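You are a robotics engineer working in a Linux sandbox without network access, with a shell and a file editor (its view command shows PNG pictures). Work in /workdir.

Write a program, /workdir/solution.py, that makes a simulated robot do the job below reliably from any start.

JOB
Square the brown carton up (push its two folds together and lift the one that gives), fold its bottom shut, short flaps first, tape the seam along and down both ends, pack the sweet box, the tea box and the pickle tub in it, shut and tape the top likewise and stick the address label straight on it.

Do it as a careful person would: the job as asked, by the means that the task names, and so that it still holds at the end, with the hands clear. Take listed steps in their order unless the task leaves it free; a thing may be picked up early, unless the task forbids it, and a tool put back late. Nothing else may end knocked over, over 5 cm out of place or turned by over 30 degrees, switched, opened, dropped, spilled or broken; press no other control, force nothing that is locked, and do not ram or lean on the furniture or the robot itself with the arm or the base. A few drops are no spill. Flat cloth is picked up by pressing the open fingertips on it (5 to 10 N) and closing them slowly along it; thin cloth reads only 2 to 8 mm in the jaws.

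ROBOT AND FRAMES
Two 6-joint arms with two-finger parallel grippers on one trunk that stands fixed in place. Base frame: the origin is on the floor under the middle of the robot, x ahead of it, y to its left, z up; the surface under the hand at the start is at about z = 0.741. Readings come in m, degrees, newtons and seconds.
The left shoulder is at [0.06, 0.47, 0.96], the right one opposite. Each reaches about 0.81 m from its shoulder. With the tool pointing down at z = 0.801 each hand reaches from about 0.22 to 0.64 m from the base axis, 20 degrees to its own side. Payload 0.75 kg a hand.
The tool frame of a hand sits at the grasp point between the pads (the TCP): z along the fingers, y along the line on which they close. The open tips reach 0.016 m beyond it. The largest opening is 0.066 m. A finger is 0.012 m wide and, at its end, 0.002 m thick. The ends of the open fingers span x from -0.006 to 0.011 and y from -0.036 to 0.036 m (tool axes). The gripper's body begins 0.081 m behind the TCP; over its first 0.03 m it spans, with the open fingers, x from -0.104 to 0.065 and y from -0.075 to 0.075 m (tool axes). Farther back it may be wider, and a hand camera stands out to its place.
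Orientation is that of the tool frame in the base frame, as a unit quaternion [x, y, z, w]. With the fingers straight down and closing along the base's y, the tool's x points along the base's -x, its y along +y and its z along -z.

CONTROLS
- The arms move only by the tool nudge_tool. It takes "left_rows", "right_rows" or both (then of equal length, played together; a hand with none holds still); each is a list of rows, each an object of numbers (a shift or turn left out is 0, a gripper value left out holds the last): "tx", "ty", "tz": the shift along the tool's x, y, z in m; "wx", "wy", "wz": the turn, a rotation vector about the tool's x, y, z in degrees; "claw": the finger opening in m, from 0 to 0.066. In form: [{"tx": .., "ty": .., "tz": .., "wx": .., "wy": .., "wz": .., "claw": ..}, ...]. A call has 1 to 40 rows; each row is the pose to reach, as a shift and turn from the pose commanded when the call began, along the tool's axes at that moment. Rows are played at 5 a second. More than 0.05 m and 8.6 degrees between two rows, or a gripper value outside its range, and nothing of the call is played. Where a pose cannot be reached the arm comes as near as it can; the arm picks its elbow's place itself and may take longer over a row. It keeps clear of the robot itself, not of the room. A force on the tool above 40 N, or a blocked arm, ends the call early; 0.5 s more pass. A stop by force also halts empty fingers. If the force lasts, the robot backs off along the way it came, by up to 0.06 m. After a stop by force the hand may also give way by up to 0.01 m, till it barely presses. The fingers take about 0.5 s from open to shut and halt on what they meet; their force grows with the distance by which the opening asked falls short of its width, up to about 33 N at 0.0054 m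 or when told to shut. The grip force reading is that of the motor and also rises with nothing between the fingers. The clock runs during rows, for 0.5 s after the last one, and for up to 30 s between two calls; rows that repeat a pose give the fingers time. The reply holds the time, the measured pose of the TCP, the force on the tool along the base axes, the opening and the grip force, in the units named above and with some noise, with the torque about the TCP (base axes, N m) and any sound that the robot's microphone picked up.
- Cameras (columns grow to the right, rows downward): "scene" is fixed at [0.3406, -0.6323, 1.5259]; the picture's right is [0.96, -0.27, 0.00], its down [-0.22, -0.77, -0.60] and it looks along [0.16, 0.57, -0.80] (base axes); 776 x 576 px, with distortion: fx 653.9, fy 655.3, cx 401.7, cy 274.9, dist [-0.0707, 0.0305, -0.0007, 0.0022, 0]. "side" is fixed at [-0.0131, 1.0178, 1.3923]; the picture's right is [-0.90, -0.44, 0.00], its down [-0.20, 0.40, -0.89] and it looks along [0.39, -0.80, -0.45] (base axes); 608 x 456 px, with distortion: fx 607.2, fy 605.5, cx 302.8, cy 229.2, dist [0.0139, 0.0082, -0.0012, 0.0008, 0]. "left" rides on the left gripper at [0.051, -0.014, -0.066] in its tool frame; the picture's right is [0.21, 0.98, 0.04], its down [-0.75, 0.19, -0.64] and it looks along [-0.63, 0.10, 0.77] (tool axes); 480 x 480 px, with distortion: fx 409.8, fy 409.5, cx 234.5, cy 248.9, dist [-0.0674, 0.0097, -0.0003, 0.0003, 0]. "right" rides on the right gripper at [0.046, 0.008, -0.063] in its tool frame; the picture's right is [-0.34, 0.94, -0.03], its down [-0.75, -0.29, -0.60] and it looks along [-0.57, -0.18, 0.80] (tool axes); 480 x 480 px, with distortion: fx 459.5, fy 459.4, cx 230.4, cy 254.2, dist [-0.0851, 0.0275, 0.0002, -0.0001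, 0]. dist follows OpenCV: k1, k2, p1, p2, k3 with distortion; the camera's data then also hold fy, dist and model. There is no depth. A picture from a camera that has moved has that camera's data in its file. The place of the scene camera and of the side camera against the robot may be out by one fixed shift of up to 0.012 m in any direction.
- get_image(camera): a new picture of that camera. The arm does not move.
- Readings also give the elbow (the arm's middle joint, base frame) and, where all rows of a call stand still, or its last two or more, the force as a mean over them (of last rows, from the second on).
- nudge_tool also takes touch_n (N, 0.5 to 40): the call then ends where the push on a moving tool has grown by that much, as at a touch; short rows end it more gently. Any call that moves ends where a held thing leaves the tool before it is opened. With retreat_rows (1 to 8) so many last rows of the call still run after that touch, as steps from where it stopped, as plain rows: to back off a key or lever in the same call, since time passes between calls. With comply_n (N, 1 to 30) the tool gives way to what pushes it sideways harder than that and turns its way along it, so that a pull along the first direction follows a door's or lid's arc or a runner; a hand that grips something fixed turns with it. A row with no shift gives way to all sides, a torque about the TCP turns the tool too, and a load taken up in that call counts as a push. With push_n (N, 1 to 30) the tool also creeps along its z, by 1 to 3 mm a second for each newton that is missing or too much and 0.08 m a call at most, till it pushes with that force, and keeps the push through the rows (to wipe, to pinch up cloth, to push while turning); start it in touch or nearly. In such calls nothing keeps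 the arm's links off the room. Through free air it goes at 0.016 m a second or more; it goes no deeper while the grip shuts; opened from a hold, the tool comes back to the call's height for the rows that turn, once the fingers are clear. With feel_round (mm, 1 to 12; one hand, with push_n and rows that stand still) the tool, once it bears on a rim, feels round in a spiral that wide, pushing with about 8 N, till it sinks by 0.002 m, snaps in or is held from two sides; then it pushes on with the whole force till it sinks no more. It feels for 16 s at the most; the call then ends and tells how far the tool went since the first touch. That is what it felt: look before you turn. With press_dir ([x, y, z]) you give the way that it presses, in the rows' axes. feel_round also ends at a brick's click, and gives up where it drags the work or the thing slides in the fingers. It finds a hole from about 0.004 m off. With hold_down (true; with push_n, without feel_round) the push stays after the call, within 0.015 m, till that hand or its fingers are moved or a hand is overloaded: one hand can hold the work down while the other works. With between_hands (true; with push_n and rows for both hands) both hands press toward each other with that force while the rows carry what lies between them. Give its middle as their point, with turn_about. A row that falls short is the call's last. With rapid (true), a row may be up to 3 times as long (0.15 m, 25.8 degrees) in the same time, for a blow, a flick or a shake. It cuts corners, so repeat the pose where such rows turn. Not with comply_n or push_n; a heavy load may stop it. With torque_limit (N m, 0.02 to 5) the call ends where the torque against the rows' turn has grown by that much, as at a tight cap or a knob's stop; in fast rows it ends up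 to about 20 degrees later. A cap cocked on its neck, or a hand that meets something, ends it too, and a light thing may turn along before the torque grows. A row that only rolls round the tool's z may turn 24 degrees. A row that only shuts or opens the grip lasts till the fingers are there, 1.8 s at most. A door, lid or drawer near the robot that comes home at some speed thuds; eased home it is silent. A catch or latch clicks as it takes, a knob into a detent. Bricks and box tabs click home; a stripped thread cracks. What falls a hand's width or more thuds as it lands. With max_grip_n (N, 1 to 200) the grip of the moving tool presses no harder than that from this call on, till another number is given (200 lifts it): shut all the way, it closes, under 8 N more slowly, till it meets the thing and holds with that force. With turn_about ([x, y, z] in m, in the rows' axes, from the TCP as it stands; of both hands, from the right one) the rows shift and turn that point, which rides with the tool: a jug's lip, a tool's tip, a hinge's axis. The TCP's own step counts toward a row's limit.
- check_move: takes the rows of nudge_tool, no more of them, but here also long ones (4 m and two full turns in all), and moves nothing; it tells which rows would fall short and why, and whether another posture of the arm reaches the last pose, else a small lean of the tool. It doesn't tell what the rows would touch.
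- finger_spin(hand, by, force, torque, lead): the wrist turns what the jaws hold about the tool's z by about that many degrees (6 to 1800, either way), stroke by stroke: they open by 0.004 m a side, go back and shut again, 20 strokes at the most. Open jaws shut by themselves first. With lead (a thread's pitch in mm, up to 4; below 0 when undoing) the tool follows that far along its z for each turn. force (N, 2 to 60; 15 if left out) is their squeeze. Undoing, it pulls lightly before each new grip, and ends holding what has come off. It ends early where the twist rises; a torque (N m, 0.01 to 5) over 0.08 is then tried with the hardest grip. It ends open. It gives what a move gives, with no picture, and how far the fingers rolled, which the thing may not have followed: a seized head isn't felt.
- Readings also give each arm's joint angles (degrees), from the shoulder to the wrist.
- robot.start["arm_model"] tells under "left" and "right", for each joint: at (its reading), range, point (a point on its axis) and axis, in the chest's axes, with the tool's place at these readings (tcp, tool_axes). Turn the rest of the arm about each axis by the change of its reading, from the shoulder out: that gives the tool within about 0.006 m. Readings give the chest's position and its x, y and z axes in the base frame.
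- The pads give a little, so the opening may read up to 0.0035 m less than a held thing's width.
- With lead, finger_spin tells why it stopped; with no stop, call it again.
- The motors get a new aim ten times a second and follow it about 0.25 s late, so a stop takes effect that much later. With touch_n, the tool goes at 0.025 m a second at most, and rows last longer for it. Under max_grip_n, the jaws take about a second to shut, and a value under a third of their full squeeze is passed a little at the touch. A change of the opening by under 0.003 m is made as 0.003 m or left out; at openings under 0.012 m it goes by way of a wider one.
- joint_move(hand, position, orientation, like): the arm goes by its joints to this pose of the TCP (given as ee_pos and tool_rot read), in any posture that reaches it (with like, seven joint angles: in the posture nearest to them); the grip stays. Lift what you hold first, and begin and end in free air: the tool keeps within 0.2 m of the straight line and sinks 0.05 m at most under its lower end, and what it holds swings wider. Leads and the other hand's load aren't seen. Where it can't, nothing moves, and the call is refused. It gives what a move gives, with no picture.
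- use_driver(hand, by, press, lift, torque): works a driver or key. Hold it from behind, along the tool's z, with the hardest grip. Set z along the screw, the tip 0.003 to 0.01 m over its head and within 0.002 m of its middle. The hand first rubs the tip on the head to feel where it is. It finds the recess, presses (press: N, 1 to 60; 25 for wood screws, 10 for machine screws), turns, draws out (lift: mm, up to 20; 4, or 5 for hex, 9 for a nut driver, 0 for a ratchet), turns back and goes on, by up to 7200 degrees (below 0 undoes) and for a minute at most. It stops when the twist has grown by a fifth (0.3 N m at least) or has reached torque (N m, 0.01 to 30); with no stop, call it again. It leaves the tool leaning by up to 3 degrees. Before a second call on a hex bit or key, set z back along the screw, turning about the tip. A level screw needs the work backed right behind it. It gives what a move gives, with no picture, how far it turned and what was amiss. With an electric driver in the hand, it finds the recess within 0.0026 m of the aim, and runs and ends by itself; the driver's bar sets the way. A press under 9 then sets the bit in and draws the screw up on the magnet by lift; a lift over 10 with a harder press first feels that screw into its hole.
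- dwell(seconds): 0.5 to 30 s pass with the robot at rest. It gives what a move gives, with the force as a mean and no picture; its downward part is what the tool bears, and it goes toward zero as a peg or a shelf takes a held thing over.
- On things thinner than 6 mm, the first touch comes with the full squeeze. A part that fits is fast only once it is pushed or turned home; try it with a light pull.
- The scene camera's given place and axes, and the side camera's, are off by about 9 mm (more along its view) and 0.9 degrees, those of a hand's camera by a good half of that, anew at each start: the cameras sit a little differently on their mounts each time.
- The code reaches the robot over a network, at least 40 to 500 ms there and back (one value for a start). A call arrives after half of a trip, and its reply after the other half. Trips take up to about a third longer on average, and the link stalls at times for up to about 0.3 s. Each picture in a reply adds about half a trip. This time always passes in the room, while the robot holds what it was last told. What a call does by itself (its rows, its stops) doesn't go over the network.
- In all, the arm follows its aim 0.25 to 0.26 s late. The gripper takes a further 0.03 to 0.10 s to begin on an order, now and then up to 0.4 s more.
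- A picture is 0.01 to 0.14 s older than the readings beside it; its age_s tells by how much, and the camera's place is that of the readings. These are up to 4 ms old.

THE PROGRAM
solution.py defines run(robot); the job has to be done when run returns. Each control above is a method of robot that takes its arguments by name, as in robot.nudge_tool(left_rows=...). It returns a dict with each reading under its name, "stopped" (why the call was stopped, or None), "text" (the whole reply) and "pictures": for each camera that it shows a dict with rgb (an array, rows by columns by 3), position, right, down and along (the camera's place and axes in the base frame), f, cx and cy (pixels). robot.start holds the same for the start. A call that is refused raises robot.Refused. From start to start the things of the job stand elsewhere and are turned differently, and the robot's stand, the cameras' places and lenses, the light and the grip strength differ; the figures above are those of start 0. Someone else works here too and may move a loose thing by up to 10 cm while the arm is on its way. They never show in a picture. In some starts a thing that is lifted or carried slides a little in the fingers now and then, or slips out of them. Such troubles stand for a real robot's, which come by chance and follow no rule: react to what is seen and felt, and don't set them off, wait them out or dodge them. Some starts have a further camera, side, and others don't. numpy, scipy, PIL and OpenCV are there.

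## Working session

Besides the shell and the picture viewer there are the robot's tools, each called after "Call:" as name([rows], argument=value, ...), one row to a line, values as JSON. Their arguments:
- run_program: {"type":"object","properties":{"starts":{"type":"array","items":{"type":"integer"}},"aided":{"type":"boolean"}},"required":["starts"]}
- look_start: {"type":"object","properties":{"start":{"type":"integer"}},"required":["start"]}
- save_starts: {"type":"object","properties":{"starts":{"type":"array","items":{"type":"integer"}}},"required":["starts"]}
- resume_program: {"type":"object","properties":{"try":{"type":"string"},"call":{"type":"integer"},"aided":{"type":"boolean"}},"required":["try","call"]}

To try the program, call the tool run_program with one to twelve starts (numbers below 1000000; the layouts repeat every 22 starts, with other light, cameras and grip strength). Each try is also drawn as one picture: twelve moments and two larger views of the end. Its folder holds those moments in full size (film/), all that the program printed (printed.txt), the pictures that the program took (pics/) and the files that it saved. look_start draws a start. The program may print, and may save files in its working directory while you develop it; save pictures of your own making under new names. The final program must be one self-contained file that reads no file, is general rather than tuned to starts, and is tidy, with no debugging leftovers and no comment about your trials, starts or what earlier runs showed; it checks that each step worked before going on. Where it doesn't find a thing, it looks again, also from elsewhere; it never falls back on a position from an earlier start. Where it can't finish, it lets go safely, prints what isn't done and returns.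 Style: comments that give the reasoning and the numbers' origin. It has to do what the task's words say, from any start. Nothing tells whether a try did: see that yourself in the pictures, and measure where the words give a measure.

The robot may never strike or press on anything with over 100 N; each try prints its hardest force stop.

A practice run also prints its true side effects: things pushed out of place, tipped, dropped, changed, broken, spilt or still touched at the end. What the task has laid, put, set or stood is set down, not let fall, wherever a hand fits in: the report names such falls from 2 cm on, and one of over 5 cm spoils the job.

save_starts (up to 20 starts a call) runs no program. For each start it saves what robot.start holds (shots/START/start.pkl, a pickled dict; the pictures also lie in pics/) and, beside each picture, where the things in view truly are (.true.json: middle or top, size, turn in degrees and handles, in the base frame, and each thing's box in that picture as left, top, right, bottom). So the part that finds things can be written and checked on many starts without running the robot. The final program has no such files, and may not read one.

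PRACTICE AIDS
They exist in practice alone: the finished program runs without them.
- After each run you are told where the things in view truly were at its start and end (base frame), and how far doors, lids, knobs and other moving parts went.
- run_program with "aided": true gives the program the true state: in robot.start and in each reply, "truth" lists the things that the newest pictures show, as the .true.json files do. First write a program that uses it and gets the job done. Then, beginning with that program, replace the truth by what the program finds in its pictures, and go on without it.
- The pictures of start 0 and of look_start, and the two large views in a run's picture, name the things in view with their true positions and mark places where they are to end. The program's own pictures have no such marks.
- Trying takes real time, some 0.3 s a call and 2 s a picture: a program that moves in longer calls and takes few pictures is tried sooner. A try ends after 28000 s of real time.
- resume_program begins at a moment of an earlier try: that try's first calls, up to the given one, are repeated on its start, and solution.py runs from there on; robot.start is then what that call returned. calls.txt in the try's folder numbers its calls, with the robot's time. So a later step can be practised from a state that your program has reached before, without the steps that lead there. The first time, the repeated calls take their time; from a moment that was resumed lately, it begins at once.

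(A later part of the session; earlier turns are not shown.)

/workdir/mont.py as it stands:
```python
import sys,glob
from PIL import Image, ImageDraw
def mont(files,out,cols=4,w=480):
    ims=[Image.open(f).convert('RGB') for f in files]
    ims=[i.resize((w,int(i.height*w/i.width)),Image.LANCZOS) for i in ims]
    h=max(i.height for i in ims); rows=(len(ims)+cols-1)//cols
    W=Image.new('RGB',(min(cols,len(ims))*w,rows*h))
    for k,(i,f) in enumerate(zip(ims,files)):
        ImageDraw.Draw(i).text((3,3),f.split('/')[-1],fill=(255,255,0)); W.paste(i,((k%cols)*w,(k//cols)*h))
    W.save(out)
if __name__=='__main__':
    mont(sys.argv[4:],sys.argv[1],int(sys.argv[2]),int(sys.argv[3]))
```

```bash
cd /workdir && ls -R src exp && wc -l src/*.py && cat mk.sh last.sh
```

```text
exp:
e1.py
e10.py
e11.py
e12.py
e13.py
e14.py
e2.py
e3.py
e4.py
e5.py
e6.py
e7.py
e8.py
e9.py
t.py

src:
a_geom.py
b_arm.py
bot1.py
c_things.py
cal0.py
dbg.py
kin.py
  268 src/a_geom.py
  259 src/b_arm.py
  122 src/bot1.py
   51 src/c_things.py
   16 src/cal0.py
  111 src/dbg.py
   43 src/kin.py
  870 total
cat src/[a-z]_*.py src/dbg.py exp/$1.py > solution.py
[ -n "$2" ] && cp runs/$2*/ck_$3.pkl resume.pkl && grep "CK $3 " runs/$2*/log.txt
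python3 -m py_compile solution.py
D=$(ls -d runs/* | tail -1); echo $D; cat $D/log.txt | cut -c1-${2:-220}
[ -n "$1" ] && python3 mont.py v/a.png $1 ${3:-500} $(ls $D/p/*.png | tail -${4:-6})
```

```bash
cd /workdir && cat src/a_geom.py src/b_arm.py
```

```text
import itertools
import re
from functools import lru_cache

import cv2
import numpy as np
from scipy.optimize import least_squares
from scipy.spatial.transform import Rotation

# ======================================================================== geometry

EX, EY, UP = np.eye(3)


class Failed(Exception):
    """A step cannot be done, or its check shows that it did not work."""


def unit(v):
    v = np.asarray(v, float)
    return v / np.linalg.norm(v)


def norm(v):
    return float(np.linalg.norm(v))


def sind(deg):
    return np.sin(np.radians(deg))


def cosd(deg):
    return np.cos(np.radians(deg))


def wrap(deg, period=360.):
    return (deg + period / 2) % period - period / 2


def heading(deg):
    return np.array([cosd(deg), sind(deg), 0.])


def azimuth(v):
    return float(np.degrees(np.arctan2(v[1], v[0])))


def level(v):
    return np.array([v[0], v[1], 0.])


def from_vec(w):
    return cv2.Rodrigues(np.array(w, float))[0]


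def to_vec(R):
    return Rotation.from_matrix(R).as_rotvec()


def rot(axis, deg):
    return from_vec(unit(axis) * np.radians(deg))


def axes_zx(z, x):
    """Axes with the given z, and x as near to the given one as it can be."""
    z = unit(z)
    x = unit(x - z * (z @ x))
    return np.column_stack([x, np.cross(z, x), z])


def pointing(toward, dip, roll=0.):
    """Tool axes: fingers along the level direction `toward`, `dip` degrees below level.

    At roll 0 the hand's camera is on top (or ahead, for a dip of 90); at 180 underneath.
    """
    d = unit(level(toward))
    return axes_zx(d * cosd(dip) - UP * sind(dip), d * sind(dip) + UP * cosd(dip)) @ rot(UP, roll)


class Pose:
    """A place and axes. `a @ b` chains poses, `a @ points` maps points."""

    def __init__(self, p=(0., 0., 0.), R=np.eye(3)):
        self.p, self.R = np.array(p, float), np.array(R, float)

    def __matmul__(self, other):
        if isinstance(other, Pose):
            return Pose(self.p + self.R @ other.p, self.R @ other.R)
        return np.asarray(other, float) @ self.R.T + self.p

    def inv(self):
        return Pose(-self.p @ self.R, self.R.T)

    def shifted(self, v):
        return Pose(self.p + v, self.R)

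    def back(self, distance):
        """Drawn back along its own z."""
        return self.shifted(-distance * self.R[:, 2])

    def turned(self, axis, deg, about):
        R = rot(axis, deg)
        return Pose(about + R @ (self.p - about), R @ self.R)

    def toward(self, other, share):
        return Pose(self.p + share * (other.p - self.p), self.R @ from_vec(share * to_vec(self.R.T @ other.R)))

    def angle_to(self, other):
        return float(np.degrees(np.arccos(np.clip((np.sum(self.R * other.R) - 1) / 2, -1, 1))))


def placed(p, yaw):
    return Pose(p, rot(UP, yaw))


def between(poses, step, turn):
    """The poses, filled in so that no two neighbours differ by more than step (m) and turn (degrees)."""
    out = [poses[0]]
    for a, b in zip(poses, poses[1:]):
        n = int(np.ceil(max(norm(b.p - a.p) / step, a.angle_to(b) / turn, 1.) - 1e-6))
        out += [a.toward(b, k / n) for k in range(1, n)] + [b]
    return out


class Box:
    """A block, given by its extents along the axes of a pose."""

    def __init__(self, pose, x, y, z):
        low, high = np.sort([x, y, z], axis=1).T
        self.pose, self.half = Pose(pose @ ((low + high) / 2), pose.R), (high - low) / 2

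    def moved(self, pose):
        return Box(pose @ self.pose, *zip(-self.half, self.half))

    def skin(self, step=.016):
        """Points that cover the faces."""
        ticks = [np.linspace(-h, h, int(np.ceil(2 * h / step)) + 1) for h in self.half]
        grid = np.stack(np.meshgrid(*ticks), -1).reshape(-1, 3)
        return self.pose @ grid[(np.abs(grid) > self.half - 1e-9).any(1)]


class Solids:
    """Several boxes, stacked for quick distances."""

    def __init__(self, boxes):
        self.R = np.concatenate([b.pose.R.T for b in boxes]).astype(np.float32)
        self.offset = np.concatenate([b.pose.p @ b.pose.R for b in boxes]).astype(np.float32)[:, None]
        self.half = np.concatenate([b.half for b in boxes]).astype(np.float32)[:, None]

    def distance(self, points):
        """Signed distance of each point from the nearest box."""
        d = (np.abs(self.R @ points.T.astype(np.float32) - self.offset) - self.half).reshape(-1, 3, len(points))
        return (np.sqrt((np.maximum(d, 0) ** 2).sum(1)) + np.minimum(d.max(1), 0)).min(0)


# ======================================================================== the robot's build

# Link lengths and joint ranges are those of robot.start["arm_model"]. The three wrist axes meet in
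# one point, so the joint angles for a pose follow in closed form.
SIDE = {'left': 1., 'right': -1.}
UPPER_ARM, FOREARM, HAND = np.hypot(.3, .06), .3, .2
CRANK = np.arctan2(.06, .3)
JOINT_LOW = np.radians([-175, -104, 2, -175, -105, -175])
JOINT_HIGH = np.radians([175, 70, 178, 175, 126, 175])
OPEN = .066
TIP = np.array([.0045, 0., .0155])          # middle of the fingers' ends, in tool axes

# The gripper's body in tool axes, measured in pictures: rail, camera, its bracket, the housing on
# the other side, its bracket, motor, wrist.
BODY = [Box(Pose(), *extents) for extents in (
    ((-.022, .017), (-.076, .076), (-.100, -.076)),
    ((.040, .067), (-.036, .036), (-.096, -.064)),
    ((.015, .050), (-.020, .020), (-.108, -.085)),
    ((-.118, -.060), (-.024, .024), (-.138, -.092)),
    ((-.062, -.020), (-.015, .015), (-.138, -.110)),
    ((-.040, .020), (-.036, .036), (-.138, -.100)),
    ((-.030, .030), (-.040, .040), (-.225, -.138)))]
TRUNK = [Box(Pose(), (-.4, .18), (-.6, .6), (0., .835))] + [
    Box(Pose((.06, y, 0.)), (-.06, .06), (-.06, .06), (.83, .98)) for y in (-.47, .47)]


def shoulder(hand):
    return np.array([.06, .47 * SIDE[hand], .96])


def turn_y(a):
    c, s = np.cos(a), np.sin(a)
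    return np.array([[c, 0, s], [0, 1, 0], [-s, 0, c]])


def turn_z(a):
    c, s = np.cos(a), np.sin(a)
    return np.array([[c, -s, 0], [s, c, 0], [0, 0, 1]])


def chain(hand, q):
    """The tool's pose, and a point on each joint's axis with that axis."""
    s, base = -SIDE[hand], shoulder(hand)
    waist = turn_z(s * q[0])
    elbow = base + waist @ turn_y(q[1]) @ [.06, 0, .3]
    fore = waist @ turn_y(q[1] + q[2])
    wrist = elbow + FOREARM * fore[:, 2]
    rolled = fore @ turn_z(s * q[3])
    R = rolled @ turn_y(q[4]) @ turn_z(s * q[5])
    return (Pose(wrist + HAND * R[:, 2], R), np.array([base, base, elbow, wrist, wrist, wrist]),
            np.array([s * UP, waist[:, 1], waist[:, 1], s * fore[:, 2], rolled[:, 1], s * R[:, 2]]))


def inverse(hand, pose, flip):
    """Joint angles for a pose, elbow up, with the wrist bent one way or (flip) the other."""
    s, w = -SIDE[hand], pose.p - HAND * pose.R[:, 2] - shoulder(hand)
    d = norm(w)
    if not .1 < d < UPPER_ARM + FOREARM - 1e-3:
        return None
    waist, slant = np.arctan2(w[1], w[0]), np.arctan2(np.hypot(w[0], w[1]), w[2])
    q1 = slant - np.arccos((UPPER_ARM ** 2 + d * d - FOREARM ** 2) / (2 * UPPER_ARM * d)) - CRANK
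    q2 = slant + np.arccos((FOREARM ** 2 + d * d - UPPER_ARM ** 2) / (2 * FOREARM * d)) - q1
    M = (turn_z(waist) @ turn_y(q1 + q2)).T @ pose.R
    k = -1. if flip else 1.
    return np.array([s * waist, q1, q2, s * np.arctan2(k * M[1, 2], k * M[0, 2]),
                     k * np.arccos(np.clip(M[2, 2], -1, 1)), s * np.arctan2(k * M[2, 1], -k * M[2, 0])])


def with_tip(point, R, tip=TIP):
    """The tool's pose that puts a point of the fingers at `point`."""
    return Pose(point - R @ tip, R)


@lru_cache(maxsize=None)
def finger_points(opening):
    """Points on both fingers, which widen from the tip; each row is z, x range, inner and outer face."""
    shape = np.array([[.0155, -.001, .010, 0, .002], [-.040, -.023, .021, .002, .026], [-.076, -.023, .021, .004, .026]])
    points = []
    for z in (.0155, .008, 0, -.01, -.02, -.03, -.04, -.055, -.07):
        x0, x1, y0, y1 = (np.interp(-z, -shape[:, 0], shape[:, k]) for k in range(1, 5))
        points += [(x, s * (opening / 2 + y), z) for x in (x0, (x0 + x1) / 2, x1) for y in (y0, y1) for s in (-1, 1)]
    return np.array(points)


BODY_POINTS = np.concatenate([box.skin(.022) for box in BODY])
LINK_RADIUS = .036


def link_points(joints):
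    """Points along the forearm and the outer half of the upper arm."""
    t = np.linspace(0, 1, 11)[:, None]
    return np.concatenate([joints[2] + t * (joints[3] - joints[2]), joints[2] + t[1:6] * (joints[1] - joints[2])])


def arm_boxes(hand, q, opening):
    tool, joints, axes = chain(hand, q)
    w = opening / 2
    boxes = [b.moved(tool) for b in BODY]
    boxes += [Box(tool, (-.012, .016), (-w - .013, w + .013), (-.012, .016)),
              Box(tool, (-.023, .021), (-w - .026, w + .026), (-.076, -.012))]
    for a, b in ((joints[1], joints[2]), (joints[2], joints[3])):
        boxes.append(Box(Pose(a, axes_zx(b - a, axes[1])), (-.04, .04), (-.035, .035), (0, norm(b - a) + .02)))
    return boxes


def gravity_torques(hand, q):
    """What the joints bear (N m), with the links as three point masses."""
    tool, joints, axes = chain(hand, q)
    torques = np.zeros(6)
    for mass, centre, n in ((.8, joints[1] + .7 * (joints[2] - joints[1]), 2),
                            (.7, joints[2] + .6 * (joints[3] - joints[2]), 3), (.8, tool @ [-.012, 0, -.115], 6)):
        torques[:n] += (np.cross(centre - joints[:n], -9.81 * mass * UP) * axes[:n]).sum(1)
    return torques


# ======================================================================== moving

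SAG = np.radians([0, .16, .13, 1., .15, 0])       # how far the soft joints yield, per N m
ROW_KEYS = ('tx', 'ty', 'tz', 'wx', 'wy', 'wz')


class Arm:
    """One arm's state. Poses are true ones: the readings, corrected by `errors`."""

    def __init__(self, hand):
        self.hand = hand
        # Joint offsets (6, rad), shift and tilt of the arm's foot (3 + 3), and of its camera (3 + 3).
        self.errors = np.zeros(18)
        self.drag = np.zeros(6)         # -1..1: which way each joint's friction last held it back
        self.trim = np.zeros(3)         # added to the aim where the hand came to rest beside it
        self.holding = False
        self.load = []                  # boxes of what it carries, in tool axes

    def foot(self):
        base = shoulder(self.hand)
        return Pose(base + self.errors[6:9], from_vec(self.errors[9:12])) @ Pose(-base)

    def pose_at(self, q):
        return self.foot() @ chain(self.hand, q + self.errors[:6])[0]

    def solve(self, pose, flip):
        q = inverse(self.hand, self.foot().inv() @ pose, flip)
        return None if q is None else q - self.errors[:6]

    def read(self, reply):
        self.q = np.radians(np.delete(reply[self.hand + '_joint angles'], 2))
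        self.reading = Pose(reply[self.hand + '_ee_pos'], chain(self.hand, self.q)[0].R)
        self.force = np.array(reply.get(self.hand + '_mean force', reply[self.hand + '_ft_force']))
        self.width = reply[self.hand + '_width']

    @property
    def pose(self):
        # The position is read more finely than the joint angles are.
        return self.pose_at(self.q).shifted(self.reading.p - chain(self.hand, self.q)[0].p)

    def order_for(self, q, ease=1.):
        """The pose to order so that the joints, which sag and stick, come to rest at q."""
        self.drag = ease * np.clip(self.drag + np.degrees(q - self.aim_q) / .4, -1, 1)
        self.aim_q = q
        torque = gravity_torques(self.hand, q)
        friction = np.radians([.2, .12 + .064 * abs(torque[1]), .36, .16, .14, .24])
        return chain(self.hand, q - SAG * torque + self.drag * friction)[0]

    def take_stock(self):
        """After a stop the robot orders the pose that it measures, and sags from there."""
        self.aim, self.aim_q, self.drag, self.trim = self.pose, self.q, np.zeros(6), np.zeros(3)
        self.order = self.order_for(self.q)

    def follow(self, poses, flip):
        """Joint angles along the poses in one posture, or None where it does not reach them smoothly."""
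        path = []
        for pose in poses:
            q = self.solve(pose, flip)
            # A straight wrist or elbow is avoided: there a small step needs a large turn of the joints.
            if q is None or (q < JOINT_LOW + .05).any() or (q > JOINT_HIGH - .05).any() or abs(q[4]) < .12 or q[2] < .5:
                return None
            if path and np.abs(q - path[-1]).max() > .9:
                return None
            path.append(q)

    def clearance(self, q, opening, solids, finger_solids=None, load=None):
        """The least gap between the arm and the solids. The fingers may be given solids of their own."""
        tool, joints, _ = chain(self.hand, q + self.errors[:6])
        tool = self.foot() @ tool
        links = link_points(joints)
        gaps = solids.distance(np.concatenate([links, tool @ BODY_POINTS]))
        gaps[:len(links)] -= LINK_RADIUS
        near = finger_points(round(opening, 3))
        if load is not None:
            near = np.concatenate([near, load])
        return float(min(gaps.min(), (finger_solids or solids).distance(tool @ near).min()))

    def load_points(self):
        return np.concatenate([b.skin(.025) for b in self.load]) if self.load else None

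    def boxes(self, q=None, opening=None):
        q = self.q if q is None else q
        own = arm_boxes(self.hand, q + self.errors[:6], self.width if opening is None else opening)
        return [b.moved(self.foot()) for b in own] + [b.moved(self.pose_at(q)) for b in self.load]


class Body:
    """Both arms: straight moves by rows, and moves by the joints round what is in the way."""

    def __init__(self, robot):
        self.robot = robot
        self.left, self.right = self.arms = Arm('left'), Arm('right')
        self.things = {}                # name: boxes of all that the arms have to keep clear of
        self.chance = np.random.default_rng(0)
        self.note(robot.start)
        for arm in self.arms:
            arm.take_stock()

    def note(self, reply):
        self.reply = reply
        for arm in self.arms:
            arm.read(reply)
            if reply.get('stopped'):
                arm.take_stock()
        return not reply.get('stopped')

    def other(self, arm):
        return self.right if arm is self.left else self.left

    def solids(self, arm=None, without=(), extra=()):
        """What stands in the room; for an arm, the other arm as well."""
        boxes = TRUNK + [b for name, bs in self.things.items() if name not in without for b in bs] + list(extra)
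        return Solids(boxes + (self.other(arm).boxes() if arm else []))

    def play(self, rows, claws, ease=1., **options):
        """Play one pose a row for each arm in `rows`. False if the robot stopped early."""
        first, count = 0, len(next(iter(rows.values())))
        while first < count:
            angles = {arm: [arm.solve(pose.shifted(arm.trim), arm.aim_q[4] + arm.errors[4] < 0)
                            for pose in poses[first:first + 40]] for arm, poses in rows.items()}
            if any(q is None for path in angles.values() for q in path):
                raise Failed('an arm does not reach')
            call = {}
            for arm, path in angles.items():
                start = arm.order.inv()
                steps = [start @ arm.order_for(q, ease) for q in path]
                arm.order, arm.aim = arm.order @ steps[-1], rows[arm][first + len(path) - 1]
                call[arm.hand + '_rows'] = [
                    dict(zip(ROW_KEYS, [*s.p.tolist(), *np.degrees(to_vec(s.R)).tolist()])) for s in steps]
                if claws.get(arm) is not None:
                    call[arm.hand + '_rows'][0]['claw'] = float(claws[arm])
            if self.note(self.robot.nudge_tool(**call, **options)):
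                first += 40
                continue
            # Card that slides off both fingers is reported as lost even if the hand only pushed it.
            stop = re.search(r'in row (\d+) \((\w+) hand\): the held thing left', self.reply['stopped'])
            if not stop or getattr(self, stop[2]).holding:
                return False
            first += int(stop[1])
            self.move_both({arm: [poses[first - 1]] for arm, poses in rows.items()}, rest=0)
        return True

    def move(self, arm, poses, step=.025, turn=7., rest=1, claw=None, **options):
        """Go straight through the poses. `rest` rows at the end let the lagging arm arrive."""
        poses = between([arm.aim] + (poses if isinstance(poses, list) else [poses]), step, turn)[1:]
        return self.play({arm: poses + poses[-1:] * rest}, {arm: claw}, **options)

    def move_both(self, ways, step=.025, turn=7., rest=1, **options):
        """As move, for both arms in step; `ways` gives each as many poses."""
        rows = {arm: [arm.aim] for arm in ways}
        for goals in zip(*ways.values()):
            pairs = [(rows[arm][-1], goal) for arm, goal in zip(ways, goals)]
            n = max(len(between(pair, step, turn)) - 1 for pair in pairs)
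            for arm, (a, b) in zip(ways, pairs):
                rows[arm] += [a.toward(b, k / n) for k in range(1, n + 1)]
        return self.play({arm: r[1:] + r[-1:] * rest for arm, r in rows.items()}, {}, **options)

    def grip(self, arm, opening, **options):
        self.move(arm, arm.aim, rest=3, claw=opening, **options)
        return arm.width

    def settle(self, *arms):
        """Take out most of what the hands, in free air, still lie off their aims."""
        for arm in arms:
            arm.trim = np.clip(arm.trim + .75 * (arm.aim.p - arm.pose.p), -.012, .012)
        self.move_both({arm: [arm.aim] for arm in arms})

    def wait(self, seconds):
        self.note(self.robot.dwell(seconds=seconds))

    def route(self, arm, goal, margin):
        """Joint angles to pass on the way to `goal`: none, or the shortest free one of many random detours."""
        solids, load, start = self.solids(arm), arm.load_points(), arm.q
        lever = np.array([.6, .6, .45, .2, .25, .14]) + (.1 if arm.load else 0)    # metres swept per radian

        def gap(q):
            return arm.clearance(q, arm.width, solids, load=load)

        ends = [(q, gap(q) - .002) for q in (start, goal)]

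        def free(a, b):
            n = int(norm((b - a) * lever) / .02) + 2
            for k in sorted(range(1, n + 1), key=lambda k: -(k & -k)):      # coarse steps first
                q = a + (b - a) * k / n
                # The ends may lie nearer to things than the margin; it grows with the way from them.
                if gap(q) < min(margin, *(g + .12 * norm((q - end) * lever) for end, g in ends)):
                    return False
            return True

        def detour(q):
            return np.clip(q + self.chance.normal([0, -.3, -.1, 0, 0, 0], [.3, .25, .3, .4, .4, .4]) * self.chance.uniform(.2, 1.5),
                           JOINT_LOW + .1, JOINT_HIGH - .1)

        if free(start, goal):
            return []
        for count in (40, 200, 600):
            ways = [[detour(start + (goal - start) * self.chance.random())] for _ in range(count)]
            ways += [[detour(start), detour(goal)] for _ in range(count)]
            ways = [w for w in ways if all(q[2] > .5 and abs(q[4]) > .1 and chain(arm.hand, q)[1][3, 0] > .1 for q in w)]
            for way in sorted(ways, key=lambda w: np.linalg.norm(np.diff([start, *w, goal], axis=0) * lever, axis=1).sum()):
                if all(free(a, b) for a, b in zip([start, *way], [*way, goal])):
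                    return way
        raise Failed(f'no free way for the {arm.hand} arm')

    def go(self, arm, goal, margin=.03):
        """Move by the joints, through free air, to the joint angles `goal`."""
        arm.trim = np.zeros(3)
        for q in self.route(arm, goal, margin) + [goal]:
            self.swing(arm, q)

    def swing(self, arm, q, depth=0):
        start = arm.aim_q = arm.q
        order = arm.order_for(q)
        try:
            reply = self.robot.joint_move(hand=arm.hand, position=order.p.tolist(), like=np.insert(np.degrees(q), 2, 0).tolist(),
                                          orientation=Rotation.from_matrix(order.R).as_quat().tolist())
        except self.robot.Refused as refusal:
            # joint_move refuses ways that bulge or sink much; their halves do so less.
            if depth == 3:
                raise Failed(f'the {arm.hand} arm cannot go on: {refusal}')
            self.swing(arm, (start + q) / 2, depth + 1)
            self.swing(arm, q, depth + 1)
            return
        arm.aim, arm.order = arm.pose_at(q), order
        if not self.note(reply):
            raise Failed(f'the {arm.hand} arm was stopped on its way')

    def park(self, arm):
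        """Fold the arm up over its own side of the trunk, out of the other's way."""
        self.go(arm, np.radians([5, -35, 105, 0, 85, 0]))

    def choose(self, arm, options, opening, solids, finger_solids=None, load=None, enough=.02, least=.003):
        """The best of several (cost, poses, ...) that the arm can follow; it is given back with its joint angles.

        Costs count in metres of clearance, and more clearance than `enough` earns nothing.
        """
        best, best_score = None, -np.inf
        for option in sorted(options, key=lambda o: o[0]):
            if enough - option[0] <= best_score:
                break
            poses = between(option[1], .04, 12.)
            for flip in (False, True):
                path = arm.follow(poses, flip)
                if path is None:
                    continue
                cost = option[0] + .0005 * np.abs(path[0] - arm.q).max() + .02 * max(0., .45 - np.abs(path[:, 4]).min())
                gap = enough
                for q in path[::-1]:
                    gap = min(gap, arm.clearance(q, opening, solids, finger_solids, load))
                    if gap < least or gap - cost <= best_score:
                        break
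                else:
                    best, best_score = (path, *option[1:]), gap - cost
        if best is None:
            raise Failed(f'the {arm.hand} arm finds no room for its move')
        return best
```

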